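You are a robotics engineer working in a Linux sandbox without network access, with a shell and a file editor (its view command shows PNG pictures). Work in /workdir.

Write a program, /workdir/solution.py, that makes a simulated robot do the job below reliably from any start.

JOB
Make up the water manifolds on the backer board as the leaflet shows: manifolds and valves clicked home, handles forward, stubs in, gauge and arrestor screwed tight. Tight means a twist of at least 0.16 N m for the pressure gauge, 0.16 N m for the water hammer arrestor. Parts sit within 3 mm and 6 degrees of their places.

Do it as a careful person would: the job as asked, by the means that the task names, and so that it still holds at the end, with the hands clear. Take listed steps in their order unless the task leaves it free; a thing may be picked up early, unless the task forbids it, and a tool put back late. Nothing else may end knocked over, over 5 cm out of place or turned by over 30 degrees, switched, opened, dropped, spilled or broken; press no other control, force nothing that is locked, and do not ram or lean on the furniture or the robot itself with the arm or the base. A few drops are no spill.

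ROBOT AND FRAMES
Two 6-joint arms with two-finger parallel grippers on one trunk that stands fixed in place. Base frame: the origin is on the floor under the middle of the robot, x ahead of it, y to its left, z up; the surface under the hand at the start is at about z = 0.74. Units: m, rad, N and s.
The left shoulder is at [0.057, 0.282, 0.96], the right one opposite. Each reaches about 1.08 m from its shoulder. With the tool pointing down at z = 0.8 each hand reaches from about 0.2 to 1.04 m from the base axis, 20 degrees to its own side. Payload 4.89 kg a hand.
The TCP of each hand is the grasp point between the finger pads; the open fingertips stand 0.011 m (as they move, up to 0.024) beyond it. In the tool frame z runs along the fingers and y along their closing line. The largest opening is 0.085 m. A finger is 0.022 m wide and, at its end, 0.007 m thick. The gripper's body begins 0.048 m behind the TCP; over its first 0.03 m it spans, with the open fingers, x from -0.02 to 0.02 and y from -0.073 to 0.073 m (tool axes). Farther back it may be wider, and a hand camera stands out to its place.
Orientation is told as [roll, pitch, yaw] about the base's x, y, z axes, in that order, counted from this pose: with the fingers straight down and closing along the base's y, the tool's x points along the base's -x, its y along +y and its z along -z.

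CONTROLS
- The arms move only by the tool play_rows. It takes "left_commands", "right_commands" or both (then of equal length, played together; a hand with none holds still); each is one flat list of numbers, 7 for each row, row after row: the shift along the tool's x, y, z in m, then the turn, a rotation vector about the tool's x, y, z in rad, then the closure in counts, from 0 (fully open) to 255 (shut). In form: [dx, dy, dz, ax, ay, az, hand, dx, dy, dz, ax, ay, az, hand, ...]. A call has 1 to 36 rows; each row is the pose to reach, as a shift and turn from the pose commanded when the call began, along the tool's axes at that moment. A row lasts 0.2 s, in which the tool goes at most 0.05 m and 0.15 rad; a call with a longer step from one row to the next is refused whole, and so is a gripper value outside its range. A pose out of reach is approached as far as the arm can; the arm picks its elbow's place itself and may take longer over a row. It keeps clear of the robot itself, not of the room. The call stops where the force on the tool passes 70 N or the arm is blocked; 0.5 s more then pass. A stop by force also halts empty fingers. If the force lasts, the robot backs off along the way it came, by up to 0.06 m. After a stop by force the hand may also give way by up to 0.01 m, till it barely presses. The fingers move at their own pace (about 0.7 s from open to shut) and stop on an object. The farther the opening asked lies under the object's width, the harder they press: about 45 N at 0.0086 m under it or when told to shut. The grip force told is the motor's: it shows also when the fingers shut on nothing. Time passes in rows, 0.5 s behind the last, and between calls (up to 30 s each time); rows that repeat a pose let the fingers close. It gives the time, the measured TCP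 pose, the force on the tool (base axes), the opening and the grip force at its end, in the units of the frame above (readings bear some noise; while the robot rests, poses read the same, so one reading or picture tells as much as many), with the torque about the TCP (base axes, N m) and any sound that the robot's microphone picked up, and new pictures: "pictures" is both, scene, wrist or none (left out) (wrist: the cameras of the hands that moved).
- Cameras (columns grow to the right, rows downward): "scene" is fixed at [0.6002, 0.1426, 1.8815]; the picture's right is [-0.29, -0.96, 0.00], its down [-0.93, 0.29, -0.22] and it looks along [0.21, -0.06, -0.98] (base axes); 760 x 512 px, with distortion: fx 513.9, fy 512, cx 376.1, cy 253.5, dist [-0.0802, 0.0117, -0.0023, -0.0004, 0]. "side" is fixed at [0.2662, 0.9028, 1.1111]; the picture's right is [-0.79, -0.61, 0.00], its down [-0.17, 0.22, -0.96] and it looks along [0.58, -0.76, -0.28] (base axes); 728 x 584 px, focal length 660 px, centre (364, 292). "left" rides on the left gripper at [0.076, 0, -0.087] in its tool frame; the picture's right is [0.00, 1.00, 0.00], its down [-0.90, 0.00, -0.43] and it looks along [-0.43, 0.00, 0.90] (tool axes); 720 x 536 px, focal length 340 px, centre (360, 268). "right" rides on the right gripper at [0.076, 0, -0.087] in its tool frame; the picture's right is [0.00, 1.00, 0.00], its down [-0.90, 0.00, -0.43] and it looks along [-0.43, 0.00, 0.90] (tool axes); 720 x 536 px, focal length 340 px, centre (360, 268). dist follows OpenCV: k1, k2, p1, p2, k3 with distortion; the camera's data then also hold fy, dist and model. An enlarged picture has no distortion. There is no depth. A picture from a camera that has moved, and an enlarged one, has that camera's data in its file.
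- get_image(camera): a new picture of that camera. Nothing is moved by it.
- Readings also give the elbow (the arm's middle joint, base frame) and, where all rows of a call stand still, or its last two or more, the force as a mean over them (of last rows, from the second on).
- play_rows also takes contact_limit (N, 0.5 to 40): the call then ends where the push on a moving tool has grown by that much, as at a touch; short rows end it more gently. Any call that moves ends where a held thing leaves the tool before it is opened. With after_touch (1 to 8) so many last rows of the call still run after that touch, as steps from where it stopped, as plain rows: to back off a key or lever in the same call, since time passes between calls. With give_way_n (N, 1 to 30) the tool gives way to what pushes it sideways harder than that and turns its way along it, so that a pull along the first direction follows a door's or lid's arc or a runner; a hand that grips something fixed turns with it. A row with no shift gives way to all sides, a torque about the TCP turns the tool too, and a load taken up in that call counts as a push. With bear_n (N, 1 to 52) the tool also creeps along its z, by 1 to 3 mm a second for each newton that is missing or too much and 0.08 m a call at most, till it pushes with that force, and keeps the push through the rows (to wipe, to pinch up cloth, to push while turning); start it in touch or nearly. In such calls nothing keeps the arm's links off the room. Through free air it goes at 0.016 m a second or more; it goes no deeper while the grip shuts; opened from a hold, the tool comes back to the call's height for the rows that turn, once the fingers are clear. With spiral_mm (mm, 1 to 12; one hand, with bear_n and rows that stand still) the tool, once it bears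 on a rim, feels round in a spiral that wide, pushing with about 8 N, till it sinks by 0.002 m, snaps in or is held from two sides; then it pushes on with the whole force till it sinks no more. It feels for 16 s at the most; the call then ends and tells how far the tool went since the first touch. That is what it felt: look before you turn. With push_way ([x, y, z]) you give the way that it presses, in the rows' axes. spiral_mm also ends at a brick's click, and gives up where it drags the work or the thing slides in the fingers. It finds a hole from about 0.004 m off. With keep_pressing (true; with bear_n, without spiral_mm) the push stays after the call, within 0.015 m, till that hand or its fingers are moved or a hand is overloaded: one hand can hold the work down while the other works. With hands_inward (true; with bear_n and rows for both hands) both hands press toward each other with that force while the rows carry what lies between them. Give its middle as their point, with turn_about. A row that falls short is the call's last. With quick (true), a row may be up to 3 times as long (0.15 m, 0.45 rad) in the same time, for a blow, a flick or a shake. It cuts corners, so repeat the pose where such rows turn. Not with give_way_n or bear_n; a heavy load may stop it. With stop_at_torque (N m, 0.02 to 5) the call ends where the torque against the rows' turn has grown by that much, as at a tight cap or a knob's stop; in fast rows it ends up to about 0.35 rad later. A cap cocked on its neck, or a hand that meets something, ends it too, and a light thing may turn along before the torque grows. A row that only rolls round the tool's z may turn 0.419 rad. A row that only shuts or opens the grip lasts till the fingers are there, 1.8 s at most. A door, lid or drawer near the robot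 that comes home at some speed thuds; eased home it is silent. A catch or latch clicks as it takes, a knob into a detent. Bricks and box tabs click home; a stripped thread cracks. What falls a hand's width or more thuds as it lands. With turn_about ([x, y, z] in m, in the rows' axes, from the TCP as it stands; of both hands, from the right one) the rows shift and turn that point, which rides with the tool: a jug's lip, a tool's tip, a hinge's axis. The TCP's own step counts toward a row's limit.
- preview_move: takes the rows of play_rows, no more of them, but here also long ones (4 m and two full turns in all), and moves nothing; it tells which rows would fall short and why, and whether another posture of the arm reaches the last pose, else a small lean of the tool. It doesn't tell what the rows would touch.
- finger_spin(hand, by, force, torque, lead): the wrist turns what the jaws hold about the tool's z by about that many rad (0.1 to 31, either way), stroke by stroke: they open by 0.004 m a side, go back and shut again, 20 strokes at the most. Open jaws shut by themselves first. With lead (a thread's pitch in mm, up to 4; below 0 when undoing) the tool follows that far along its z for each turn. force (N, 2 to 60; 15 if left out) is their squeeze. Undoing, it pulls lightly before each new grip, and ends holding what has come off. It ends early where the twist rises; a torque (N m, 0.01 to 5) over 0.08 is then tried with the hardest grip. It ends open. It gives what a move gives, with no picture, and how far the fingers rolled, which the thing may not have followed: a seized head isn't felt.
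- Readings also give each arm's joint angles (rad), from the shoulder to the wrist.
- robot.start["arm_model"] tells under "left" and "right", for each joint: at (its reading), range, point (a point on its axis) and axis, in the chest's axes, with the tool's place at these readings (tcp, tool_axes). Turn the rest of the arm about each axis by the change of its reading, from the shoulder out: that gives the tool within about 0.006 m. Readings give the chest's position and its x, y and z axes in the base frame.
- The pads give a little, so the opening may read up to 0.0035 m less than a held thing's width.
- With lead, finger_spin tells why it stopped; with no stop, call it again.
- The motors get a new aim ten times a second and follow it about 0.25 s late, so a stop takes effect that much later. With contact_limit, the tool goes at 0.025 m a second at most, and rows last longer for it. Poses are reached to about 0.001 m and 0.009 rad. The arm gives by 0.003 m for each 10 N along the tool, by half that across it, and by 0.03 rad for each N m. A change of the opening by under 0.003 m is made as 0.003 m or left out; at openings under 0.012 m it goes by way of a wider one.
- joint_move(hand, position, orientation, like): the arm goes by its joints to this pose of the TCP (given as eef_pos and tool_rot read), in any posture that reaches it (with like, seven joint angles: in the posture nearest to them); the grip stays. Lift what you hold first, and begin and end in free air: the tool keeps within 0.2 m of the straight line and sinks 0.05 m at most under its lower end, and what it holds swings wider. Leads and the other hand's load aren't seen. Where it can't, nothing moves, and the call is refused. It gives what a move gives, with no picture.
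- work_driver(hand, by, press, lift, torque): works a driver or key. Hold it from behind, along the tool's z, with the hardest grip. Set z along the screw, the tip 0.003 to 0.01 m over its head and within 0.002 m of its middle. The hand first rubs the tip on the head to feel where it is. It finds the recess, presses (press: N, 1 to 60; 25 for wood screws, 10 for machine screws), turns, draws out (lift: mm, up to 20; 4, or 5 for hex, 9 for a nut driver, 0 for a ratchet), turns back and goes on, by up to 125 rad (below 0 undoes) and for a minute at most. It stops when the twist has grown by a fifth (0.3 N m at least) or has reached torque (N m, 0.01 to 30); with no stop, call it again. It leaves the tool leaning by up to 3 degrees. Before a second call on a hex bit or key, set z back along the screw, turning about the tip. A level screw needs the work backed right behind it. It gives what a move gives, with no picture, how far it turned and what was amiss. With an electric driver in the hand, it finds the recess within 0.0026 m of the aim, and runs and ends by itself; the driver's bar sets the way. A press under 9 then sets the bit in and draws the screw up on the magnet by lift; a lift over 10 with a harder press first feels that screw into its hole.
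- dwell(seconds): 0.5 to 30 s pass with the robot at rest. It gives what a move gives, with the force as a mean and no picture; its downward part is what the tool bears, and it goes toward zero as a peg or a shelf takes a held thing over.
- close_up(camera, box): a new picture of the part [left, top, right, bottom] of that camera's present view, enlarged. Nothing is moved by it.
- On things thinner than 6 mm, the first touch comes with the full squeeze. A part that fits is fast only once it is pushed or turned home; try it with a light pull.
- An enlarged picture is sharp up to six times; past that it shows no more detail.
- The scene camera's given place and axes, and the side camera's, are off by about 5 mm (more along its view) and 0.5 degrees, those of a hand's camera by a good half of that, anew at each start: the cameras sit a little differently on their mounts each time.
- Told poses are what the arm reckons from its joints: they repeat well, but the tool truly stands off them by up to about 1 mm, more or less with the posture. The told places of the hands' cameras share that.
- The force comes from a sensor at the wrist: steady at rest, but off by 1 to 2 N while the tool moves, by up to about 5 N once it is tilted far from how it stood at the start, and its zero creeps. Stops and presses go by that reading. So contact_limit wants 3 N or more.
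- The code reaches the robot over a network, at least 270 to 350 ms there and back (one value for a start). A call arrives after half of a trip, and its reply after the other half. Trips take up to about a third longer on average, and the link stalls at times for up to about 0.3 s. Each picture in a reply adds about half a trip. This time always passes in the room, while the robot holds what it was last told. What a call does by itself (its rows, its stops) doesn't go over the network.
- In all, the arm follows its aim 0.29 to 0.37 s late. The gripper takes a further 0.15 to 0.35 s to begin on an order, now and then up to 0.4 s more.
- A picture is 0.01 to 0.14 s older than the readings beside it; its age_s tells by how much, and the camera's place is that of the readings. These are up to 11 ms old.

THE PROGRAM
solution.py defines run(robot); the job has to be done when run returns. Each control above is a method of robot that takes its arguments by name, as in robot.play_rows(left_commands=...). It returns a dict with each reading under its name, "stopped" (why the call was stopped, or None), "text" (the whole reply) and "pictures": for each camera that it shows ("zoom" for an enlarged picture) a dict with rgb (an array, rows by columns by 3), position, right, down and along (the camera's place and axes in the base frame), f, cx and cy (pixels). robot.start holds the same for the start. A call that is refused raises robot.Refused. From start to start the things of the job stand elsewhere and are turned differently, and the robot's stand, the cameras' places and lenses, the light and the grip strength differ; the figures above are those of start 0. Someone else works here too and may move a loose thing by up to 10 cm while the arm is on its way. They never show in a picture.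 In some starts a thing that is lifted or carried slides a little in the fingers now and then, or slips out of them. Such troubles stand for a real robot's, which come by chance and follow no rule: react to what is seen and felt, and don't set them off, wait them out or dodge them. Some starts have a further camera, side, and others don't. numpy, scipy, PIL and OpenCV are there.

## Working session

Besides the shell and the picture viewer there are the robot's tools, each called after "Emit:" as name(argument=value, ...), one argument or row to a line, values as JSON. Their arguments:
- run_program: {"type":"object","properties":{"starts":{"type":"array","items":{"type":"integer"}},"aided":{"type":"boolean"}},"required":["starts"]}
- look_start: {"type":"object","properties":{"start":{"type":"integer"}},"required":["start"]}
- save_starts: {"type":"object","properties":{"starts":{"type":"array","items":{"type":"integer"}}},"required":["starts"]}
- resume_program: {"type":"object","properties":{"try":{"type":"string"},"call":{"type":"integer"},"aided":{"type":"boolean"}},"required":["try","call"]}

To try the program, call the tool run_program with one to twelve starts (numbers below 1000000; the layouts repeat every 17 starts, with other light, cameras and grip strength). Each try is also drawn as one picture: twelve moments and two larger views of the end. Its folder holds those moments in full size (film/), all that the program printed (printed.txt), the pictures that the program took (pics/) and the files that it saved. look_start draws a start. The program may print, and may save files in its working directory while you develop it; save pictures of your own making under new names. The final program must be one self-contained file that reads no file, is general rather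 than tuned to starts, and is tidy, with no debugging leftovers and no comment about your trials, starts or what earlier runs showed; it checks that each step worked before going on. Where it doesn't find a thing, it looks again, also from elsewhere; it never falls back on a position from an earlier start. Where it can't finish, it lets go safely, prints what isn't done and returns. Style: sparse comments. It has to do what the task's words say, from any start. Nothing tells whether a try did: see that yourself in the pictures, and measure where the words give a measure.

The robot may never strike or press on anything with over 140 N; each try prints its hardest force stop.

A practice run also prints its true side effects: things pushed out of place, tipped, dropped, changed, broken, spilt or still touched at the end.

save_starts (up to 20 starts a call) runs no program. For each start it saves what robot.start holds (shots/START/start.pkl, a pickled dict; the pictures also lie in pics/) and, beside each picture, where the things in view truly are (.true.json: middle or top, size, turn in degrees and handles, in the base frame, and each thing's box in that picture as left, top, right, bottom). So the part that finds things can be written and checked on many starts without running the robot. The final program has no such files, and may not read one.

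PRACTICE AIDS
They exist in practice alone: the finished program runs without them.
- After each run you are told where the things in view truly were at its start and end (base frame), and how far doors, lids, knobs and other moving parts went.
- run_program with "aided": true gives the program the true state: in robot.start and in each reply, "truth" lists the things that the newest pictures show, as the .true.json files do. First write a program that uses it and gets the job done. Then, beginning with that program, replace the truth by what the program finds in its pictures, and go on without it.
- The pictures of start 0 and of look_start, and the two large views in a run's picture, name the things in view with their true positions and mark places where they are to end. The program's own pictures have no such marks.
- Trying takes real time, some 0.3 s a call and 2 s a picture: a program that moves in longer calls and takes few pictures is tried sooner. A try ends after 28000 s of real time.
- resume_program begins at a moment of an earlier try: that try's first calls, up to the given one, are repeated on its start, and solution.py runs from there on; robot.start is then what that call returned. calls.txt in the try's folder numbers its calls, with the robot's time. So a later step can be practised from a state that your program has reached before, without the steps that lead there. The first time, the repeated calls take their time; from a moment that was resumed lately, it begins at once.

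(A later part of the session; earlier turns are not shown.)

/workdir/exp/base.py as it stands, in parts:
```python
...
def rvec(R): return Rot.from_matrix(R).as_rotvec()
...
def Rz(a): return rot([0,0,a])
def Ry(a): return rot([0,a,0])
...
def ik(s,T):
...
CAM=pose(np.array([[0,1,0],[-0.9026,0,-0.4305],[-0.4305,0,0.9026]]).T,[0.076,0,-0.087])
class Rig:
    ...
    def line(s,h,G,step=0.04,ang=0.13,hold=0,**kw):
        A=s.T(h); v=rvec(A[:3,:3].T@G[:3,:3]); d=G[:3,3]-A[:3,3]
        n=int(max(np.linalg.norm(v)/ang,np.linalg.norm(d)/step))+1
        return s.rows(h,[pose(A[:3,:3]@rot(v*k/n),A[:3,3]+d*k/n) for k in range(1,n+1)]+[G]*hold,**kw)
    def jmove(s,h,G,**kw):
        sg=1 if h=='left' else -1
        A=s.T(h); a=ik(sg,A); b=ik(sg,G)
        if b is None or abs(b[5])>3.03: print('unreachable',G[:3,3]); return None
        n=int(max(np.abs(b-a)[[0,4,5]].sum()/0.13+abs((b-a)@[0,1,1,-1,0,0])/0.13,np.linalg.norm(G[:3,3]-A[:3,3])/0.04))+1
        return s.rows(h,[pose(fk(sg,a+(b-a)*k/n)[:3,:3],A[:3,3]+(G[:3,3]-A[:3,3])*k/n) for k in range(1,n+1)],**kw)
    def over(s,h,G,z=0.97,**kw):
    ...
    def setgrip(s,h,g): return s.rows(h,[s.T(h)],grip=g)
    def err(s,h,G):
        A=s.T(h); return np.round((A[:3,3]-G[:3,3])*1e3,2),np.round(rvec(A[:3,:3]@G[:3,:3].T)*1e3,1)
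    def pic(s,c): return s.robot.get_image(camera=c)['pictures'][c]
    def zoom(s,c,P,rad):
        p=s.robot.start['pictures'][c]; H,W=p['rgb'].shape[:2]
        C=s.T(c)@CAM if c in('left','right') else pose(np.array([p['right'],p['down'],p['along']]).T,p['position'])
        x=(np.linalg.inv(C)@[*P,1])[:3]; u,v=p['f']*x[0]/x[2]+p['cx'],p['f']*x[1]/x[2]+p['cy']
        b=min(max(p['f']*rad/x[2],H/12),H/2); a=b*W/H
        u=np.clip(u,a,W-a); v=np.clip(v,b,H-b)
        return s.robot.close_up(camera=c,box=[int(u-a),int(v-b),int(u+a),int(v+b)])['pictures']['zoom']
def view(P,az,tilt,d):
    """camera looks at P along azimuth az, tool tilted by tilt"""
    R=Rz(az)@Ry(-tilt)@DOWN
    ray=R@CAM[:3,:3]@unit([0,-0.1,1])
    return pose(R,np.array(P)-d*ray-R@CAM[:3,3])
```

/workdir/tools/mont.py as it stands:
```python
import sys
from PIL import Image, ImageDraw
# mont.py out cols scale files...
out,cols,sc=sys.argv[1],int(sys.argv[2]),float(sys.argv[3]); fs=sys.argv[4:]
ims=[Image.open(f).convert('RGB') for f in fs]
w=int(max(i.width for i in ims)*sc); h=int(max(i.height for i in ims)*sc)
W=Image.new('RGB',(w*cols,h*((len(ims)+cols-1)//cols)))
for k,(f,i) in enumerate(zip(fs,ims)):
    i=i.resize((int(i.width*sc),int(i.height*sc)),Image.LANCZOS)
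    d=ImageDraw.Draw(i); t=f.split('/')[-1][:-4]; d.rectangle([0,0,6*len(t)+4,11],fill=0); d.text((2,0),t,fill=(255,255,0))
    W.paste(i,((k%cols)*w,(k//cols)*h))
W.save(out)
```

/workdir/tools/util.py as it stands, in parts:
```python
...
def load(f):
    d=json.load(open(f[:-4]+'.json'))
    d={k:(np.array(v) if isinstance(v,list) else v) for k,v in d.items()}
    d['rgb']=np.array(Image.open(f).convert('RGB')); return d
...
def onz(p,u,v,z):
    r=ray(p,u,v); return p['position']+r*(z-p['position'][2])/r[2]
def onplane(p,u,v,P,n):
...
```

```bash
cd /workdir; cat > src/a_geom.py <<'EOF'
"""Makes up the water supply board: manifolds, gauge and arrestor, valves, pipe stubs."""
import itertools

import cv2
import numpy as np
from scipy import ndimage
from scipy.spatial import ConvexHull
from scipy.spatial.transform import Rotation

MM = 0.001
DEG = np.pi / 180
EX, EY, EZ = np.eye(3)
DOWN = np.diag([-1.0, 1.0, -1.0, 1.0])
inv = np.linalg.inv
norm = np.linalg.norm


class Setback(Exception):
    """A step did not work; it may be tried again."""


# ---------------------------------------------------------------- poses

def unit(v):
    v = np.asarray(v, float)
    return v / np.maximum(norm(v, axis=-1, keepdims=True), 1e-12)


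def pose(axes, place):
    axes, place = np.asarray(axes, float), np.asarray(place, float)
    T = np.zeros(np.broadcast_shapes(axes.shape[:-2], place.shape[:-1]) + (4, 4))
    T[..., :3, :3], T[..., :3, 3], T[..., 3, 3] = axes, place, 1
    return T


def shift(v):
    return pose(np.eye(3), v)


def spin(vector):
    vector = np.asarray(vector, float)
    axes = Rotation.from_rotvec(vector.reshape(-1, 3)).as_matrix()
    return pose(axes.reshape(vector.shape[:-1] + (3, 3)), np.zeros(3))


def turn(axis, angle):
    return spin(np.multiply.outer(angle, axis))


def rotvec(T):
    return Rotation.from_matrix(T[..., :3, :3]).as_rotvec()


def apply(T, points):
    points = np.asarray(points, float)
    if points.ndim == 1:
        return T[..., :3, :3] @ points + T[..., :3, 3]
    return points @ np.swapaxes(T[..., :3, :3], -1, -2) + T[..., None, :3, 3]


def about(point, T):
    return shift(point) @ T @ shift(-np.asarray(point))


def swing(a, b):
    """The shortest turn that takes direction a to direction b."""
    axis = np.cross(a, b)
    return spin(unit(axis) * np.arctan2(norm(axis), np.dot(a, b)))


def between(A, B, share):
    share = np.asarray(share, float)[..., None]
    T = A @ spin(share * rotvec(inv(A) @ B))
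    T[..., :3, 3] = A[:3, 3] + share * (B[:3, 3] - A[:3, 3])
    return T


def gap(A, B):
    return norm(A[:3, 3] - B[:3, 3]), norm(rotvec(inv(A) @ B))


def lean(T):
    return np.arccos(np.clip(T[..., 2, 2], -1, 1))


EOF
cat > src/b_shapes.py <<'EOF'
# ---------------------------------------------------------------- shapes (sizes in mm)

WOOD, RED, BLUE, BRASS, COPPER, BLACK, WHITE, UNKNOWN = range(8)


def box(x, y, z, bevel=0.0):
    corners = np.array(list(itertools.product(x, y, z)), float)
    inward = np.sign(corners.mean(0) - corners) * bevel
    return np.vstack([corners + inward * (1 - axis) for axis in np.eye(3)]) * MM


def lathe(*profile, sides=24, at=(0, 0, 0), axis=EZ):
    angle = np.arange(sides) * 2 * np.pi / sides
    rings = [np.c_[r * np.cos(angle), r * np.sin(angle), np.full(sides, z)] for r, z in profile]
    return (apply(swing(EZ, axis), np.vstack(rings)) + at) * MM


class Shape:
    """A union of convex solids, with sample points on its faces and edges."""

    def __init__(self, solids, spacing=3):
        self.stuff = np.array([stuff for _, stuff in solids])
        self.planes, self.balls, corners, edges, faces = [], [], [], [], []
        for k, (points, _) in enumerate(solids):
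            hull = ConvexHull(points)
            middle = (points.min(0) + points.max(0)) / 2
            self.planes.append(np.unique(hull.equations.round(7), axis=0))
            self.balls.append((middle, norm(points - middle, axis=1).max()))
            corners.append(points[hull.vertices])
            edges += [(*row, k) for row in self.sample_edges(hull, spacing * MM)]
            faces += [(*row, k) for row in self.sample_faces(hull, spacing * MM)]
        self.solids, self.corners = corners, np.vstack(corners)
        self.middle = (self.corners.min(0) + self.corners.max(0)) / 2
        self.radius = norm(self.corners - self.middle, axis=1).max()
        self.edge_at, self.edge_way, self.edge_sides, self.edge_solid = map(np.array, zip(*edges))
        at, normal, solid = map(np.array, zip(*faces))
        bare = np.random.default_rng(0).permutation(np.flatnonzero(self.distance(at + 0.03 * MM * normal) > 0))
        self.skin, self.skin_normal, self.skin_stuff = at[bare], normal[bare], self.stuff[solid[bare]]

    @staticmethod
    def sample_edges(hull, spacing):
        normals = hull.equations[:, :3]
        for i, k in np.argwhere(hull.neighbors > np.arange(len(normals))[:, None]):
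            j = hull.neighbors[i, k]
            if normals[i] @ normals[j] < 0.9999:
                a, b = hull.points[np.delete(hull.simplices[i], k)]
                count = int(norm(b - a) / spacing + 0.65)
                for n in range(count):
                    yield a + (b - a) * (n + 0.5) / count, unit(b - a), normals[[i, j]]

    @staticmethod
    def sample_faces(hull, spacing):
        a, b, c = hull.points[hull.simplices].transpose(1, 0, 2)
        area = np.cumsum(norm(np.cross(b - a, c - a), axis=1)) / 2
        n = np.arange(int(area[-1] / spacing ** 2) + 1) + 0.5
        face = np.searchsorted(area, n / len(n) * area[-1])
        u, v = np.sqrt(n * 0.75488 % 1)[:, None], (n * 0.56984 % 1)[:, None]
        return zip(a[face] * (1 - u) + u * (b[face] * (1 - v) + c[face] * v), hull.equations[face, :3])

    def distance(self, points):
        return np.min([(points @ p[:, :3].T + p[:, 3]).max(-1) for p in self.planes], axis=0)

    def cast(self, origin, rays):
        """Distance to the first solid along each unit ray, and which solid it is."""
        depth, which = np.full(len(rays), np.inf), np.full(len(rays), -1)
        for k, (planes, (middle, radius)) in enumerate(zip(self.planes, self.balls)):
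            to = middle - origin
            near = np.flatnonzero(to @ to - (rays @ to) ** 2 < radius ** 2)
            if len(near):
                slope = rays[near] @ planes[:, :3].T + 1e-12
                t = -(planes[:, :3] @ origin + planes[:, 3]) / slope
                enter, leave = np.where(slope < 0, t, -np.inf).max(1), np.where(slope > 0, t, np.inf).min(1)
                hit = (enter < leave) & (enter > 0) & (enter < depth[near])
                depth[near[hit]], which[near[hit]] = enter[hit], k
        return depth, which


ROW = {BLUE: 50, RED: -50}
LENGTH = {BLUE: 310, RED: 200}
OUTLETS = {BLUE: (40, 95, 150, 205), RED: (40, 95)}
INLET_END, CLIP_FLOOR, BOSS_TOP, OUTLET_TOP, STUD_TOP = -155, 26, 34, 56, 47


def board_shape():
    solids = [(box((-190, 190), (-95, 95), (0, 18)), WOOD)]
    for colour, y in ROW.items():
        start, end = INLET_END, INLET_END + LENGTH[colour]
        solids.append((box((start + 30, end - 30), (y - 9, y + 9), (17, 18.1)), colour))
        for x, out in ((start, -1), (end, 1)):
            solids.append((box((x - 20 * out, x + 5 * out), (y - 30, y + 30), (17, 26), 0.6), BLACK))
            solids.append((box((x + out, x + 5 * out), (y - 18, y + 18), (25, 32), 0.6), BLACK))
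            for s in (-1, 1):
                solids.append((box((x - 19 * out, x - 3 * out), (y + 15.5 * s, y + 19 * s), (25, 40)), BLACK))
    return Shape(solids, 6)


def manifold_shape(colour):
    """x runs from the body's inlet end, z from its underside."""
    length = LENGTH[colour]
    solids = [(box((0, length), (-13, 13), (0, 26), 1), BRASS),
              (box((length - 80, length - 50), (-13.1, 13.1), (4, 26.1)), colour),
              (lathe((8, -1), (8, 21), (7, 22), at=(0, 0, 13), axis=-EX), COPPER),
              (lathe((5.8, 33), (5.8, 45.5), (4.7, STUD_TOP), at=(length - 30, 0, 0)), BRASS)]
    for x in OUTLETS[colour]:
        solids.append((lathe((8, 33), (8, 54.8), (6.8, OUTLET_TOP), at=(x, 0, 0)), COPPER))
    for x in (*OUTLETS[colour], length - 30):
        solids.append((lathe((12, 25), (12, BOSS_TOP), sides=6)[:, [1, 0, 2]] + x * MM * EX, BRASS))
    return Shape(solids, 4)


def valve_shape(colour):
    """Both ends are alike; the handle is on the side of -y."""
    solids = [(lathe((12.5, -11), (12.5, 11)), BRASS),
              (lathe((4.5, 10), (4.5, 22), axis=-EY), BRASS),
              (box((-17, 17), (-28.5, -21.5), (-5, 5), 2), colour)]
    for s in (-1, 1):
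        solids.append((lathe((13.5, 10.5 * s), (13.5, 32 * s)), colour))
        solids.append((lathe((8.5, 31 * s), (8.5, 32.05 * s)), colour))
    return Shape(solids)


def stub_shape(colour):
    return Shape([(lathe((8, -45), (8, 45)), colour), (lathe((5.8, -45.05), (5.8, 45.05)), colour)])


def gauge_shape():
    return Shape([(lathe((12.1, 0), (12.1, 14), sides=6), BRASS),
                  (lathe((6.3, 13), (6.3, 22)), BRASS),
                  (lathe((21.4, 21), (21.4, 40.5), (20.4, 41.8)), BLACK),
                  (lathe((19.2, 41), (19.2, 42)), WHITE)])


def arrestor_shape():
    return Shape([(lathe((12.1, 0), (12.1, 14), sides=6), BRASS),
                  (lathe((9.3, 14), (14, 24), (14, 76.5), (9.3, 84.5)), COPPER)])


EOF
cat > tools/truth.py <<'EOF'
import json,pickle,numpy as np
def things(i):
    th={}
    for c in ['scene','left','right','side']:
        try: t=json.load(open(f'/workdir/shots/{i}/pics/000_{c}.true.json'))['things']
        except: continue
        for x in t: th[(x['name'],tuple(x['centre']))]=x
    return list(th.values())
def start(i): return pickle.load(open(f'/workdir/shots/{i}/start.pkl','rb'))
EOF
cat > tmp/col.py <<'EOF'
import sys,time; sys.path.insert(0,'tools')
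from truth import *
exec(open('src/a_geom.py').read()); exec(open('src/b_shapes.py').read())
t=time.time(); B=board_shape(); CM=manifold_shape(BLUE); V={c:valve_shape(c) for c in(RED,BLUE)}; G=gauge_shape(); print(time.time()-t,len(B.skin),len(B.edge_at),len(CM.skin),len(CM.edge_at),len(V[RED].skin),len(V[RED].edge_at))
def proj(p,X):
    C=np.array([p['right'],p['down'],p['along']]); x=(X-p['position'])@C.T
    K=np.array([[p['f'],0,p['cx']],[0,p.get('fy',p['f']),p['cy']],[0,0,1]])
    return cv2.projectPoints(x,np.zeros(3),np.zeros(3),K,p.get('dist',np.zeros(5)))[0][:,0]
tiles=[]
for i in range(17):
    d=start(i); p=d['pictures']['scene']
    xs,ys=np.meshgrid(np.arange(1.4,0.3,-.004),np.arange(.85,-.85,-.004),indexing='ij')
    uv=proj(p,np.c_[xs.ravel(),ys.ravel(),np.full(xs.size,.74)]).reshape(*xs.shape,2).astype(np.float32)
    im=cv2.remap(p['rgb'],uv,None,cv2.INTER_LINEAR)
    for x in (0.5,1.0): cv2.line(im,(0,int((1.4-x)/.004)),(500,int((1.4-x)/.004)),(0,255,0),1)
    for y in (-.6,0,.6): cv2.line(im,(int((.85-y)/.004),0),(int((.85-y)/.004),400),(0,255,0),1)
    cv2.putText(im,str(i),(5,20),0,.7,(255,255,0),2)
    tiles.append(im)
cv2.imwrite('tmp/a.png',np.vstack([np.hstack(tiles[k:k+4]) for k in range(0,16,4)])[...,::-1])
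EOF
python3 tmp/col.py
```

```text
0.17186403274536133 4894 1636 2608 2404 864 1016
```

View /workdir/tmp/a.png

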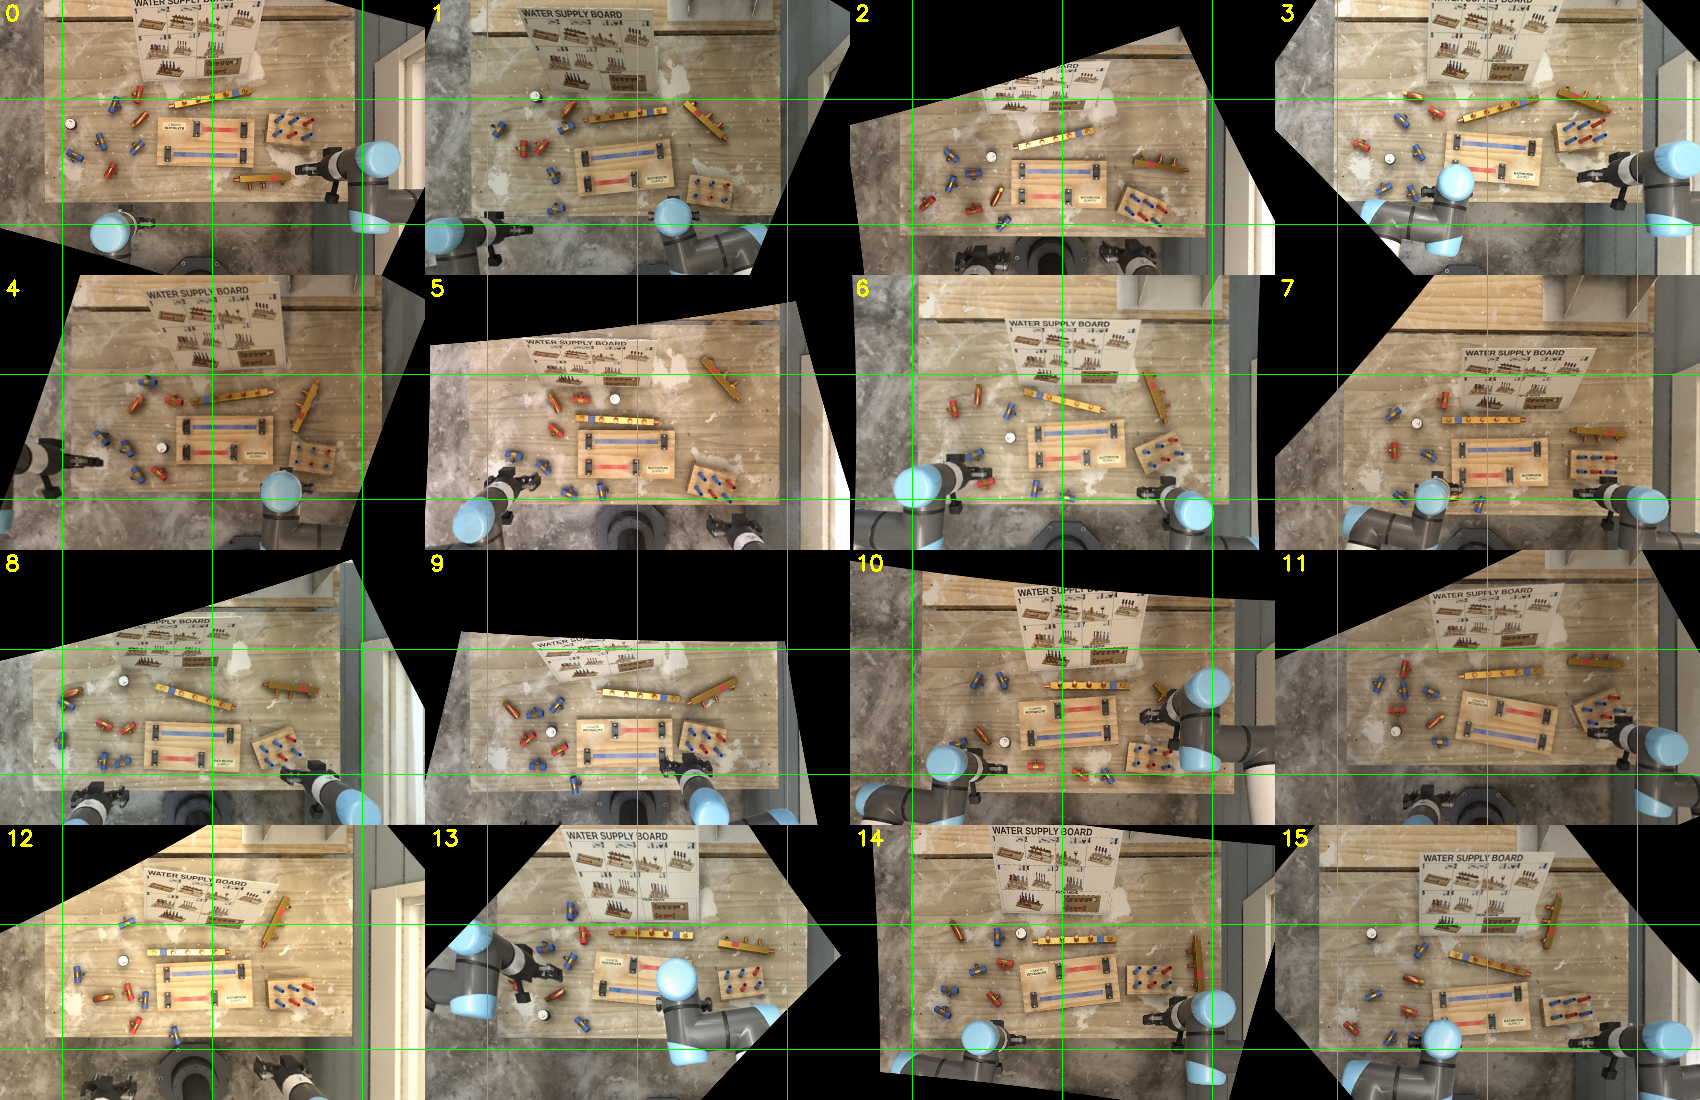

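```bash
cd /workdir
cat > exp/e2.py <<'EOF'
def run(robot):
    g=Rig(robot); r=np.radians; log=[]
    def keep(name,h,p):
        log.append((name,h,g.T(h) if h in('left','right') else None,p,{k:v for k,v in g.last.items() if k not in('pictures','arm_model')}))
    g.jmove('right',pose(DOWN,[0.33,-0.3,1.1])); g.jmove('left',pose(DOWN,[0.33,0.3,1.1]))
    keep('full','scene',g.pic('scene'))
    for i in range(3):
        for j in range(3):
            u,v=240*j,162*i
            keep('tile','scene',robot.close_up(camera='scene',box=[u,v,u+280,v+188])['pictures']['zoom'])
    th=robot.start['truth']
    def at(n): return [np.array(t['centre']) for t in th if t['name']==n]
    def shot(h,P,az,tilt,d,rad,name,full=False):
        for t in (tilt,tilt+15,tilt+30):
            G=view(P,r(az),r(t),d)
            q=ik(1 if h=='left' else -1,G)
            if q is not None and 0.3<q[2]<2.55: break
        else: return
        if g.over(h,G,z=0.92) is None: return
        keep(name,h,g.zoom(h,P,rad))
        if full: keep(name,h,g.pic(h))
    b=at('backer board')[0]
    shot('left',b,-30,0,0.33,0.2,'board',True)
    shot('left',b,-120,-10,0.33,0.2,'board')
    shot('left',at('cold manifold')[0],-20,10,0.33,0.15,'cold')
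    shot('left',at('cold shutoff valve')[0],0,0,0.27,0.07,'valve')
    shot('left',at('hot shutoff valve')[0],60,0,0.27,0.07,'valve',True)
    shot('left',at('pressure gauge')[0],30,0,0.27,0.07,'gauge')
    g.over('left',pose(DOWN,[0.33,0.3,1.1]))
    shot('right',b,30,0,0.33,0.2,'board',True)
    shot('right',at('hot manifold')[0],0,0,0.3,0.12,'hot')
    shot('right',np.mean(at('pipe stub'),0),0,0,0.27,0.1,'stubs')
    pickle.dump(log,open('log.pkl','wb'))
EOF
cat exp/base.py exp/e2.py > solution.py
```

```text
(no output)
```

Emit:
run_program(
  starts=[0,8,12,13],
  aided=true,
)

```text
start 0: the program ran to its end; ended at 58 s after 38 calls; force stops 0; side effects: none; picture: runs/004_start0/film.png
truly, at the start (base frame, m): backer board middle [0.825, 0.027, 0.76], turned 88.0 degrees; pipe stub middle [0.847, -0.237, 0.797], turned 173.0 degrees; pipe stub middle [0.894, -0.298, 0.797], turned 173.0 degrees; pipe stub middle [0.834, -0.347, 0.797], turned 173.0 degrees; pipe stub middle [0.901, -0.244, 0.797], turned 173.0 degrees; pipe stub middle [0.841, -0.292, 0.797], turned 173.0 degrees; pipe stub middle [0.888, -0.353, 0.797], turned 173.0 degrees; cold manifold middle [0.996, 0.008, 0.768], turned -79.0 degrees; cold shutoff valve middle [0.973, 0.379, 0.755], turned 68.0 degrees; cold shutoff valve middle [0.81, 0.3, 0.755], turned -135.0 degrees; cold shutoff valve middle [0.769, 0.545, 0.755], turned -28.0 degrees; cold shutoff valve middle [0.827, 0.443, 0.755], turned -70.0 degrees; pressure gauge middle [0.895, 0.549, 0.761], turned 74.0 degrees; hot manifold middle [0.669, -0.196, 0.753], turned -88.0 degrees; hot shutoff valve middle [1.014, 0.296, 0.755], turned -103.0 degrees; hot shutoff valve middle [0.714, 0.397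, 0.755], turned 62.0 degrees
truly, at the end (base frame, m): backer board middle [0.825, 0.027, 0.76], turned 88.0 degrees; pipe stub middle [0.847, -0.237, 0.797], turned 173.0 degrees; pipe stub middle [0.894, -0.298, 0.797], turned 173.0 degrees; pipe stub middle [0.834, -0.347, 0.797], turned 173.0 degrees; pipe stub middle [0.901, -0.244, 0.797], turned 173.0 degrees; pipe stub middle [0.841, -0.292, 0.797], turned 173.0 degrees; pipe stub middle [0.888, -0.353, 0.797], turned 173.0 degrees; cold manifold middle [0.996, 0.008, 0.768], turned -79.0 degrees; cold shutoff valve middle [0.973, 0.379, 0.755], turned 68.0 degrees; cold shutoff valve middle [0.81, 0.3, 0.755], turned -135.0 degrees; cold shutoff valve middle [0.769, 0.545, 0.755], turned -28.0 degrees; cold shutoff valve middle [0.827, 0.443, 0.755], turned -70.0 degrees; pressure gauge middle [0.895, 0.549, 0.761], turned 74.0 degrees; hot manifold middle [0.669, -0.196, 0.753], turned -88.0 degrees; hot shutoff valve middle [1.014, 0.296, 0.755], turned -103.0 degrees; hot shutoff valve middle [0.714, 0.397, 0.755], turned 62.0 degrees

start 8: the program ran to its end; ended at 52 s after 35 calls; force stops 0; side effects: none; picture: runs/004_start8/film.png
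truly, at the start (base frame, m): backer board middle [0.622, 0.079, 0.76], turned -92.0 degrees; pipe stub middle [0.572, -0.208, 0.797], turned -159.0 degrees; pipe stub middle [0.642, -0.241, 0.797], turned -159.0 degrees; pipe stub middle [0.611, -0.311, 0.797], turned -159.0 degrees; pipe stub middle [0.623, -0.189, 0.797], turned -159.0 degrees; pipe stub middle [0.591, -0.26, 0.797], turned -159.0 degrees; pipe stub middle [0.661, -0.292, 0.797], turned -159.0 degrees; cold manifold middle [0.817, 0.064, 0.768], turned 74.0 degrees; cold shutoff valve middle [0.566, 0.436, 0.755], turned -95.0 degrees; cold shutoff valve middle [0.564, 0.358, 0.755], turned -160.0 degrees; cold shutoff valve middle [0.786, 0.581, 0.755], turned -27.0 degrees; cold shutoff valve middle [0.647, 0.604, 0.755], turned -97.0 degrees; pressure gauge middle [0.884, 0.347, 0.761], turned -52.0 degrees; hot manifold middle [0.841, -0.31, 0.753], turned -97.0 degrees; hot shutoff valve middle [0.689, 0.331, 0.755], turned 33.0 degrees; hot shutoff valve middle [0.703, 0.431, 0.755], turned -23.0 degrees
truly, at the end (base frame, m): backer board middle [0.622, 0.079, 0.76], turned -92.0 degrees; pipe stub middle [0.572, -0.208, 0.797], turned -159.0 degrees; pipe stub middle [0.642, -0.241, 0.797], turned -159.0 degrees; pipe stub middle [0.611, -0.311, 0.797], turned -159.0 degrees; pipe stub middle [0.623, -0.189, 0.797], turned -159.0 degrees; pipe stub middle [0.591, -0.26, 0.797], turned -159.0 degrees; pipe stub middle [0.661, -0.292, 0.797], turned -159.0 degrees; cold manifold middle [0.817, 0.064, 0.768], turned 74.0 degrees; cold shutoff valve middle [0.566, 0.436, 0.755], turned -95.0 degrees; cold shutoff valve middle [0.564, 0.358, 0.755], turned -160.0 degrees; cold shutoff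 valve middle [0.786, 0.581, 0.755], turned -27.0 degrees; cold shutoff valve middle [0.647, 0.604, 0.755], turned -97.0 degrees; pressure gauge middle [0.884, 0.347, 0.761], turned -52.0 degrees; hot manifold middle [0.841, -0.31, 0.753], turned -97.0 degrees; hot shutoff valve middle [0.689, 0.331, 0.755], turned 33.0 degrees; hot shutoff valve middle [0.703, 0.431, 0.755], turned -23.0 degrees

start 12: the program ran to its end; ended at 51 s after 35 calls; force stops 0; side effects: none; picture: runs/004_start12/film.png
truly, at the start (base frame, m): backer board middle [0.752, 0.031, 0.76], turned -88.0 degrees; pipe stub middle [0.694, -0.249, 0.797], turned -176.0 degrees; pipe stub middle [0.751, -0.3, 0.797], turned -176.0 degrees; pipe stub middle [0.701, -0.358, 0.797], turned -176.0 degrees; pipe stub middle [0.748, -0.245, 0.797], turned -176.0 degrees; pipe stub middle [0.697, -0.303, 0.797], turned -176.0 degrees; pipe stub middle [0.755, -0.355, 0.797], turned -176.0 degrees; cold manifold middle [0.884, 0.093, 0.768], turned 90.0 degrees; cold shutoff valve middle [0.694, 0.273, 0.755], turned -93.0 degrees; cold shutoff valve middle [1.005, 0.34, 0.755], turned -156.0 degrees; cold shutoff valve middle [0.551, 0.15, 0.755], turned -75.0 degrees; cold shutoff valve middle [0.796, 0.527, 0.755], turned 94.0 degrees; pressure gauge middle [0.854, 0.349, 0.761], turned -56.0 degrees; hot manifold middle [0.996, -0.261, 0.753], turned -26.0 degrees; hot shutoff valve middle [0.597, 0.309, 0.755], turned -118.0 degrees; hot shutoff valve middle [0.725, 0.336, 0.755], turned -73.0 degrees
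truly, at the end (base frame, m): backer board middle [0.752, 0.031, 0.76], turned -88.0 degrees; pipe stub middle [0.694, -0.249, 0.797], turned -176.0 degrees; pipe stub middle [0.751, -0.3, 0.797], turned -176.0 degrees; pipe stub middle [0.701, -0.358, 0.797], turned -176.0 degrees; pipe stub middle [0.748, -0.245, 0.797], turned -176.0 degrees; pipe stub middle [0.697, -0.303, 0.797], turned -176.0 degrees; pipe stub middle [0.755, -0.355, 0.797], turned -176.0 degrees; cold manifold middle [0.884, 0.093, 0.768], turned 90.0 degrees; cold shutoff valve middle [0.694, 0.273, 0.755], turned -93.0 degrees; cold shutoff valve middle [1.005, 0.34, 0.755], turned -156.0 degrees; cold shutoff valve middle [0.551, 0.15, 0.755], turned -75.0 degrees; cold shutoff valve middle [0.796, 0.527, 0.755], turned 94.0 degrees; pressure gauge middle [0.854, 0.349, 0.761], turned -56.0 degrees; hot manifold middle [0.996, -0.261, 0.753], turned -26.0 degrees; hot shutoff valve middle [0.597, 0.309, 0.755], turned -118.0 degrees; hot shutoff valve middle [0.725, 0.336, 0.755], turned -73.0 degrees

start 13: the program ran to its end; ended at 51 s after 35 calls; force stops 0; side effects: none; picture: runs/004_start13/film.png
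truly, at the start (base frame, m): backer board middle [0.769, -0.014, 0.76], turned 85.0 degrees; pipe stub middle [0.719, -0.352, 0.797], turned -172.0 degrees; pipe stub middle [0.78, -0.399, 0.797], turned -172.0 degrees; pipe stub middle [0.733, -0.461, 0.797], turned -172.0 degrees; pipe stub middle [0.772, -0.345, 0.797], turned -172.0 degrees; pipe stub middle [0.726, -0.407, 0.797], turned -172.0 degrees; pipe stub middle [0.787, -0.454, 0.797], turned -172.0 degrees; cold manifold middle [0.946, -0.05, 0.768], turned -92.0 degrees; cold shutoff valve middle [0.898, 0.367, 0.755], turned -170.0 degrees; cold shutoff valve middle [0.597, 0.216, 0.755], turned 135.0 degrees; cold shutoff valve middle [0.845, 0.274, 0.755], turned -120.0 degrees; cold shutoff valve middle [1.037, 0.263, 0.755], turned 89.0 degrees; pressure gauge middle [0.625, 0.363, 0.761], turned -45.0 degrees; hot manifold middle [0.911, -0.426, 0.753], turned 82.0 degrees; hot shutoff valve middle [0.759, 0.487, 0.755], turned -93.0 degrees; hot shutoff valve middle [0.943, 0.213, 0.755], turned 95.0 degrees
truly, at the end (base frame, m): backer board middle [0.769, -0.014, 0.76], turned 85.0 degrees; pipe stub middle [0.719, -0.352, 0.797], turned -172.0 degrees; pipe stub middle [0.78, -0.399, 0.797], turned -172.0 degrees; pipe stub middle [0.733, -0.461, 0.797], turned -172.0 degrees; pipe stub middle [0.772, -0.345, 0.797], turned -172.0 degrees; pipe stub middle [0.726, -0.407, 0.797], turned -172.0 degrees; pipe stub middle [0.787, -0.454, 0.797], turned -172.0 degrees; cold manifold middle [0.946, -0.05, 0.768], turned -92.0 degrees; cold shutoff valve middle [0.898, 0.367, 0.755], turned -170.0 degrees; cold shutoff valve middle [0.597, 0.216, 0.755], turned 135.0 degrees; cold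 shutoff valve middle [0.845, 0.274, 0.755], turned -120.0 degrees; cold shutoff valve middle [1.037, 0.263, 0.755], turned 89.0 degrees; pressure gauge middle [0.625, 0.363, 0.761], turned -45.0 degrees; hot manifold middle [0.911, -0.426, 0.753], turned 82.0 degrees; hot shutoff valve middle [0.759, 0.487, 0.755], turned -93.0 degrees; hot shutoff valve middle [0.943, 0.213, 0.755], turned 95.0 degrees
```

```bash
cd /workdir; ls runs runs/*start8; df -h . | tail -1; du -sh runs
```

```text
runs:
002_start0
003_start2
004_start0
004_start12
004_start13
004_start8

runs/004_start8:
calls.txt
film
film.png
log.pkl
pics
printed.txt
solution.py
/dev/vda        252G  1.7G   80G   3% /
204M	runs
```

```bash
cd /workdir; cat > exp/e3.py <<'EOF'
def run(robot):
    g=Rig(robot); r=np.radians; log=[]
    np.set_printoptions(precision=2,suppress=True,linewidth=150)
    def keep(name,h,p): log.append((name,h,g.T('left'),p,g.last['left_width']))
    h='left'
    g.jmove('right',pose(DOWN,[0.33,-0.3,1.1]))
    for roll in (0,90):
        G=pose(Ry(-r(90))@Rz(r(roll))@DOWN,[0.98,0.25,1.08])
        g.jmove(h,G)
        for c in ((0,128,255) if roll==0 else (255,)):
            g.setgrip(h,c)
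            keep('grip','scene',g.zoom('scene',G[:3,3]-[0.07,0,0],0.125))
    keep('grip','scene',g.zoom('scene',G[:3,3]-[0.25,0,0],0.3))
    G=pose(DOWN,[0.7,0.3,0.95]); g.jmove(h,G)
    out=[]
    for c in (0,32,64,96,128,160,192,224,240,255,192,128,64):
        g.setgrip(h,c); out.append((c,g.last['left_width']))
        if c in (0,160,255): keep('own',h,g.pic(h))
    print(out)
    A=g.T(h)
    def rel(d,n=1):
        g.last=robot.play_rows(left_commands=(list(d)+[64])*n); e=g.err(h,A); print(np.array(d)*1e3,'->',*e,g.last['time_s'])
    rel([0]*6); rel([0]*6)
    for k in range(3): rel([0.0002,0,0,0,0,0])
    for k in range(3): rel([-0.0005,0,0,0,0,0])
    for k in range(2): rel([0,0.0005,0,0,0,0])
    for k in range(2): rel([0,-0.0005,0,0,0,0])
    for k in range(2): rel([0,0,0,0.003,0,0])
    for k in range(2): rel([0,0,0,-0.003,0,0])
    rel([0,0,0.04,0,0,0]); rel([0]*6); rel([0,0,-0.04,0,0,0]); rel([0]*6)
    rel([0.04,0,0,0,0,0]); rel([0]*6); rel([-0.04,0,0,0,0,0]); rel([0]*6)
    print(g.last['text'])
    pickle.dump(log,open('log.pkl','wb'))
EOF
cat exp/base.py exp/e3.py > solution.py; python3 - <<'EOF'
exec(open('exp/base.py').read())
np.set_printoptions(precision=2,suppress=True,linewidth=150)
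for name,h,T,p,rd in pickle.load(open('runs/004_start8/log.pkl','rb')):
    if T is None: print(name,p['f'],p['cx'],p['cy'],p['rgb'].shape,p['rgb'].mean((0,1))); continue
    C=pose(np.array([p['right'],p['down'],p['along']]).T,p['position']); D=np.linalg.inv(T)@C
    print(name,h,D[:3,3]*1e3,rvec(D[:3,:3]@CAM[:3,:3].T)*1e3,p['f'],p['rgb'].mean((0,1)))
EOF
```

```text
full 519.7 376.1 253.5 (512, 760, 3) [140.48 136.45 121.43]
tile 1306.6 1002.2 676.2 (511, 760, 3) [121.46 122.3  112.74]
tile 1365.9 369.1 683.7 (511, 760, 3) [95.75 97.31 93.32]
tile 1297.6 -260.6 674.3 (511, 760, 3) [125.66 131.51 128.95]
tile 1328.5 1006.3 246.4 (511, 760, 3) [172.59 164.35 141.06]
tile 1394.2 369.0 247.9 (511, 760, 3) [168.68 155.47 129.35]
tile 1319.9 -264.8 246.3 (511, 760, 3) [162.02 160.08 147.53]
tile 1282.3 994.3 -175.7 (511, 760, 3) [158.49 151.82 129.83]
tile 1349.6 369.0 -184.3 (511, 760, 3) [179.38 168.17 142.56]
tile 1276.9 -254.0 -175.2 (511, 760, 3) [177.95 172.97 155.44]
board left [ 76.07  -0.18 -88.  ] [-0.84  1.78 -0.18] 440.4 [165.11 147.39 120.32]
board left [ 76.07  -0.18 -88.  ] [-0.87  1.9  -0.15] 340.2 [129.8  116.56  96.39]
board left [ 76.69  -0.05 -87.81] [1.2  1.1  0.54] 439.4 [162.57 146.47 120.66]
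cold left [ 76.01   0.21 -87.76] [-0.93  1.35  1.43] 586.0 [170.9  154.64 127.12]
valve left [ 75.82  -0.19 -87.95] [-2.4   2.99  0.  ] 1030.1 [185.17 175.84 155.95]
valve left [ 75.94   0.05 -87.9 ] [ 0.   -0.06 -0.27] 1024.4 [183.52 162.88 136.95]
valve left [ 75.82   0.24 -87.9 ] [ 0.21 -0.02 -0.03] 340.2 [145.29 134.03 114.14]
gauge left [ 76.78  -0.04 -87.7 ] [-0.04 -2.18  0.26] 1030.1 [175.14 165.12 143.9 ]
board right [ 76.25   0.32 -86.4 ] [-1.71 -2.67  0.05] 440.4 [191.03 166.62 133.33]
board right [ 76.27   0.1  -86.4 ] [-2.   -3.18  0.32] 340.2 [167.5  146.89 118.8 ]
hot right [ 76.13   0.56 -86.12] [-0.41  0.63  0.  ] 663.0 [172.73 147.76 112.87]
stubs right [ 75.55   0.02 -87.2 ] [-2.18  4.32 -0.96] 715.0 [182.88 155.59 121.64]
```

Emit:
run_program(
  starts=[2],
  aided=true,
)

```text
start 2: the program ran to its end; ended at 75 s after 53 calls; force stops 0; side effects: none; picture: runs/005_start2/film.png
truly, at the start (base frame, m): backer board middle [0.657, 0.025, 0.76], turned -90.0 degrees; pipe stub middle [0.567, -0.239, 0.797], turned 158.0 degrees; pipe stub middle [0.596, -0.31, 0.797], turned 158.0 degrees; pipe stub middle [0.526, -0.34, 0.797], turned 158.0 degrees; pipe stub middle [0.617, -0.259, 0.797], turned 158.0 degrees; pipe stub middle [0.546, -0.289, 0.797], turned 158.0 degrees; pipe stub middle [0.575, -0.361, 0.797], turned 158.0 degrees; cold manifold middle [0.837, 0.046, 0.768], turned -77.0 degrees; cold shutoff valve middle [0.69, 0.366, 0.755], turned 5.0 degrees; cold shutoff valve middle [0.762, 0.459, 0.755], turned -40.0 degrees; cold shutoff valve middle [0.501, 0.25, 0.755], turned -133.0 degrees; cold shutoff valve middle [0.653, 0.45, 0.755], turned 67.0 degrees; pressure gauge middle [0.768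, 0.292, 0.761], turned 29.0 degrees; hot manifold middle [0.743, -0.385, 0.753], turned 80.0 degrees; hot shutoff valve middle [0.581, 0.555, 0.755], turned -138.0 degrees; hot shutoff valve middle [0.555, 0.366, 0.755], turned -169.0 degrees
truly, at the end (base frame, m): backer board middle [0.657, 0.025, 0.76], turned -90.0 degrees; pipe stub middle [0.567, -0.239, 0.797], turned 158.0 degrees; pipe stub middle [0.596, -0.31, 0.797], turned 158.0 degrees; pipe stub middle [0.526, -0.34, 0.797], turned 158.0 degrees; pipe stub middle [0.617, -0.259, 0.797], turned 158.0 degrees; pipe stub middle [0.546, -0.289, 0.797], turned 158.0 degrees; pipe stub middle [0.575, -0.361, 0.797], turned 158.0 degrees; cold manifold middle [0.837, 0.046, 0.768], turned -77.0 degrees; cold shutoff valve middle [0.69, 0.366, 0.755], turned 5.0 degrees; cold shutoff valve middle [0.762, 0.459, 0.755], turned -40.0 degrees; cold shutoff valve middle [0.501, 0.25, 0.755], turned -133.0 degrees; cold shutoff valve middle [0.653, 0.45, 0.755], turned 67.0 degrees; pressure gauge middle [0.768, 0.292, 0.761], turned 29.0 degrees; hot manifold middle [0.743, -0.385, 0.753], turned 80.0 degrees; hot shutoff valve middle [0.581, 0.555, 0.755], turned -138.0 degrees; hot shutoff valve middle [0.555, 0.366, 0.755], turned -169.0 degrees
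[(0, 0.0851), (32, 0.0752), (64, 0.064), (96, 0.0532), (128, 0.042), (160, 0.0319), (192, 0.0213), (224, 0.0101), (240, 0.0044), (255, 0.0), (192, 0.0207), (128, 0.0428), (64, 0.064)]
[0. 0. 0. 0. 0. 0.] -> [0. 0. 0.] [0. 0. 0.] 47.5
[0. 0. 0. 0. 0. 0.] -> [0. 0. 0.] [0. 0. 0.] 48.7
[0.2 0.  0.  0.  0.  0. ] -> [0. 0. 0.] [0. 0. 0.] 49.9
[0.2 0.  0.  0.  0.  0. ] -> [0. 0. 0.] [0. 0. 0.] 51.1
[0.2 0.  0.  0.  0.  0. ] -> [0. 0. 0.] [0. 0. 0.] 52.2
[-0.5  0.   0.   0.   0.   0. ] -> [0. 0. 0.] [0. 0. 0.] 53.4
[-0.5  0.   0.   0.   0.   0. ] -> [0. 0. 0.] [0. 0. 0.] 54.5
[-0.5  0.   0.   0.   0.   0. ] -> [1.3 0.3 0.1] [0. 0. 0.] 55.7
[0.  0.5 0.  0.  0.  0. ] -> [1.2 0.2 0.1] [0. 0. 0.] 56.9
[0.  0.5 0.  0.  0.  0. ] -> [0.8 1.1 0.2] [0. 0. 0.] 58.1
[ 0.  -0.5  0.   0.   0.   0. ] -> [1.3 0.4 0.2] [0. 0. 0.] 59.3
[ 0.  -0.5  0.   0.   0.   0. ] -> [1.3 0.3 0.2] [0. 0. 0.] 60.4
[0. 0. 0. 3. 0. 0.] -> [1.3 0.3 0.2] [0. 0. 0.] 61.6
[0. 0. 0. 3. 0. 0.] -> [1.2 0.4 0.2] [-9. -2. -0.] 62.8
[ 0.  0.  0. -3.  0.  0.] -> [1.2 0.4 0.2] [-9. -2. -0.] 64.0
[ 0.  0.  0. -3.  0.  0.] -> [1.3 0.3 0.2] [0. 0. 0.] 65.2
[ 0.  0. 40.  0.  0.  0.] -> [  1.1  -0.1 -39.9] [-0.  2.  0.] 66.3
[0. 0. 0. 0. 0. 0.] -> [  1.1  -0.1 -39.8] [0. 0. 0.] 67.5
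[  0.   0. -40.   0.   0.   0.] -> [1.2 0.1 0.7] [0. 0. 0.] 68.7
[0. 0. 0. 0. 0. 0.] -> [1.2 0.1 0.3] [0. 0. 0.] 69.8
[40.  0.  0.  0.  0.  0.] -> [-39.5   0.    0.3] [-2. -1. -0.] 70.9
[0. 0. 0. 0. 0. 0.] -> [-39.2  -0.2   0.3] [0. 0. 0.] 72.1
[-40.   0.   0.   0.   0.   0.] -> [ 1.2 -0.1  0.3] [-0.  2. -2.] 73.2
[0. 0. 0. 0. 0. 0.] -> [0.9 0.  0.1] [-0. -0. -2.] 74.4
time_s: 74.4
left_eef_pos: [0.7, 0.2982, 0.9499]
left_tool_rot: [-0.002, 0.0, 0.003]
left_wrist_force: [-0.4, 0.9, -0.1]
left_mean force: [-0.38, 0.81, 0.07]
left_ft_torque: [-0.11, -0.04, 0.02]
left_width: 0.064
left_grip_force: 0.0
left_joint angles: [-0.021, 0.429, 0.0, 1.545, 1.976, 1.569, -0.016]
left_elbow: [0.2371, 0.417, 1.346]
right_eef_pos: [0.33, -0.2993, 1.1]
right_tool_rot: [0.002, 0.0, -0.001]
right_wrist_force: [0.0, 0.6, -0.3]
right_mean force: [-0.08, 0.24, 0.06]
right_ft_torque: [-0.07, 0.0, -0.01]
right_width: 0.0851
right_grip_force: 0.0
right_joint angles: [-0.051, -0.565, 0.0, 2.077, 1.511, 1.569, -0.049]
right_elbow: [-0.1671, -0.4007, 1.3189]
left joints allow a turn about the tool's z of: [2.967, -2.967]
chest position: [-0.0002, -0.0001, 0.9601]
chest axes: [[1.0, 0.0, 0.0], [0.0, 1.0, 0.0], [0.0, 0.0, 1.0]]
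```

```bash
cd /workdir; head -26 runs/005_start2/printed.txt; python3 - <<'EOF'
import pickle
exec(open('src/a_geom.py').read())
L=pickle.load(open('runs/005_start2/log.pkl','rb'))
tiles=[]
for k,(name,h,T,p,w) in enumerate(L[:4]):
    s=0.0005
    zs,us=np.meshgrid(np.arange(-.22,.04,s),np.arange(-.085,.085 if k<3 else .115,s),indexing='ij')
    X=np.c_[0*us.ravel(),us.ravel(),zs.ravel()] if k<3 else np.c_[us.ravel(),0*us.ravel(),zs.ravel()]
    x=(apply(T,X)-p['position'])@np.array([p['right'],p['down'],p['along']]).T
    uv=(x[:,:2]/x[:,2:]*p['f']+[p['cx'],p['cy']]).reshape(*zs.shape,2).astype(np.float32)
    im=cv2.remap((255*(p['rgb']/255)**.6).astype(np.uint8),uv,None,1); o=im.copy()
    for z in range(-220,41,20): y=int((z+220)*2); cv2.line(o,(0,y),(600,y),(0,255,0),1); cv2.putText(im,str(z),(0,y),0,.4,(0,0,255))
    for u in range(-80,101,20): x=int((u+85)*2); cv2.line(o,(x,0),(x,600),(0,255,0),1); cv2.putText(im,str(u),(x,515),0,.4,(0,0,255))
    tiles.append(cv2.addWeighted(im,.75,o,.25,0))
top=np.hstack(tiles); W=top.shape[1]
bot=np.hstack([cv2.resize(l[3]['rgb'],(W//4,264),interpolation=cv2.INTER_AREA) for l in L[4:8]])
cv2.imwrite('tmp/a.png',np.vstack([top[:,:bot.shape[1]],bot])[...,::-1])
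EOF
```

```text
[(0, 0.0851), (32, 0.0752), (64, 0.064), (96, 0.0532), (128, 0.042), (160, 0.0319), (192, 0.0213), (224, 0.0101), (240, 0.0044), (255, 0.0), (192, 0.0207), (128, 0.0428), (64, 0.064)]
[0. 0. 0. 0. 0. 0.] -> [0. 0. 0.] [0. 0. 0.] 47.5
[0. 0. 0. 0. 0. 0.] -> [0. 0. 0.] [0. 0. 0.] 48.7
[0.2 0.  0.  0.  0.  0. ] -> [0. 0. 0.] [0. 0. 0.] 49.9
[0.2 0.  0.  0.  0.  0. ] -> [0. 0. 0.] [0. 0. 0.] 51.1
[0.2 0.  0.  0.  0.  0. ] -> [0. 0. 0.] [0. 0. 0.] 52.2
[-0.5  0.   0.   0.   0.   0. ] -> [0. 0. 0.] [0. 0. 0.] 53.4
[-0.5  0.   0.   0.   0.   0. ] -> [0. 0. 0.] [0. 0. 0.] 54.5
[-0.5  0.   0.   0.   0.   0. ] -> [1.3 0.3 0.1] [0. 0. 0.] 55.7
[0.  0.5 0.  0.  0.  0. ] -> [1.2 0.2 0.1] [0. 0. 0.] 56.9
[0.  0.5 0.  0.  0.  0. ] -> [0.8 1.1 0.2] [0. 0. 0.] 58.1
[ 0.  -0.5  0.   0.   0.   0. ] -> [1.3 0.4 0.2] [0. 0. 0.] 59.3
[ 0.  -0.5  0.   0.   0.   0. ] -> [1.3 0.3 0.2] [0. 0. 0.] 60.4
[0. 0. 0. 3. 0. 0.] -> [1.3 0.3 0.2] [0. 0. 0.] 61.6
[0. 0. 0. 3. 0. 0.] -> [1.2 0.4 0.2] [-9. -2. -0.] 62.8
[ 0.  0.  0. -3.  0.  0.] -> [1.2 0.4 0.2] [-9. -2. -0.] 64.0
[ 0.  0.  0. -3.  0.  0.] -> [1.3 0.3 0.2] [0. 0. 0.] 65.2
[ 0.  0. 40.  0.  0.  0.] -> [  1.1  -0.1 -39.9] [-0.  2.  0.] 66.3
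[0. 0. 0. 0. 0. 0.] -> [  1.1  -0.1 -39.8] [0. 0. 0.] 67.5
[  0.   0. -40.   0.   0.   0.] -> [1.2 0.1 0.7] [0. 0. 0.] 68.7
[0. 0. 0. 0. 0. 0.] -> [1.2 0.1 0.3] [0. 0. 0.] 69.8
[40.  0.  0.  0.  0.  0.] -> [-39.5   0.    0.3] [-2. -1. -0.] 70.9
[0. 0. 0. 0. 0. 0.] -> [-39.2  -0.2   0.3] [0. 0. 0.] 72.1
[-40.   0.   0.   0.   0.   0.] -> [ 1.2 -0.1  0.3] [-0.  2. -2.] 73.2
[0. 0. 0. 0. 0. 0.] -> [0.9 0.  0.1] [-0. -0. -2.] 74.4
time_s: 74.4
```

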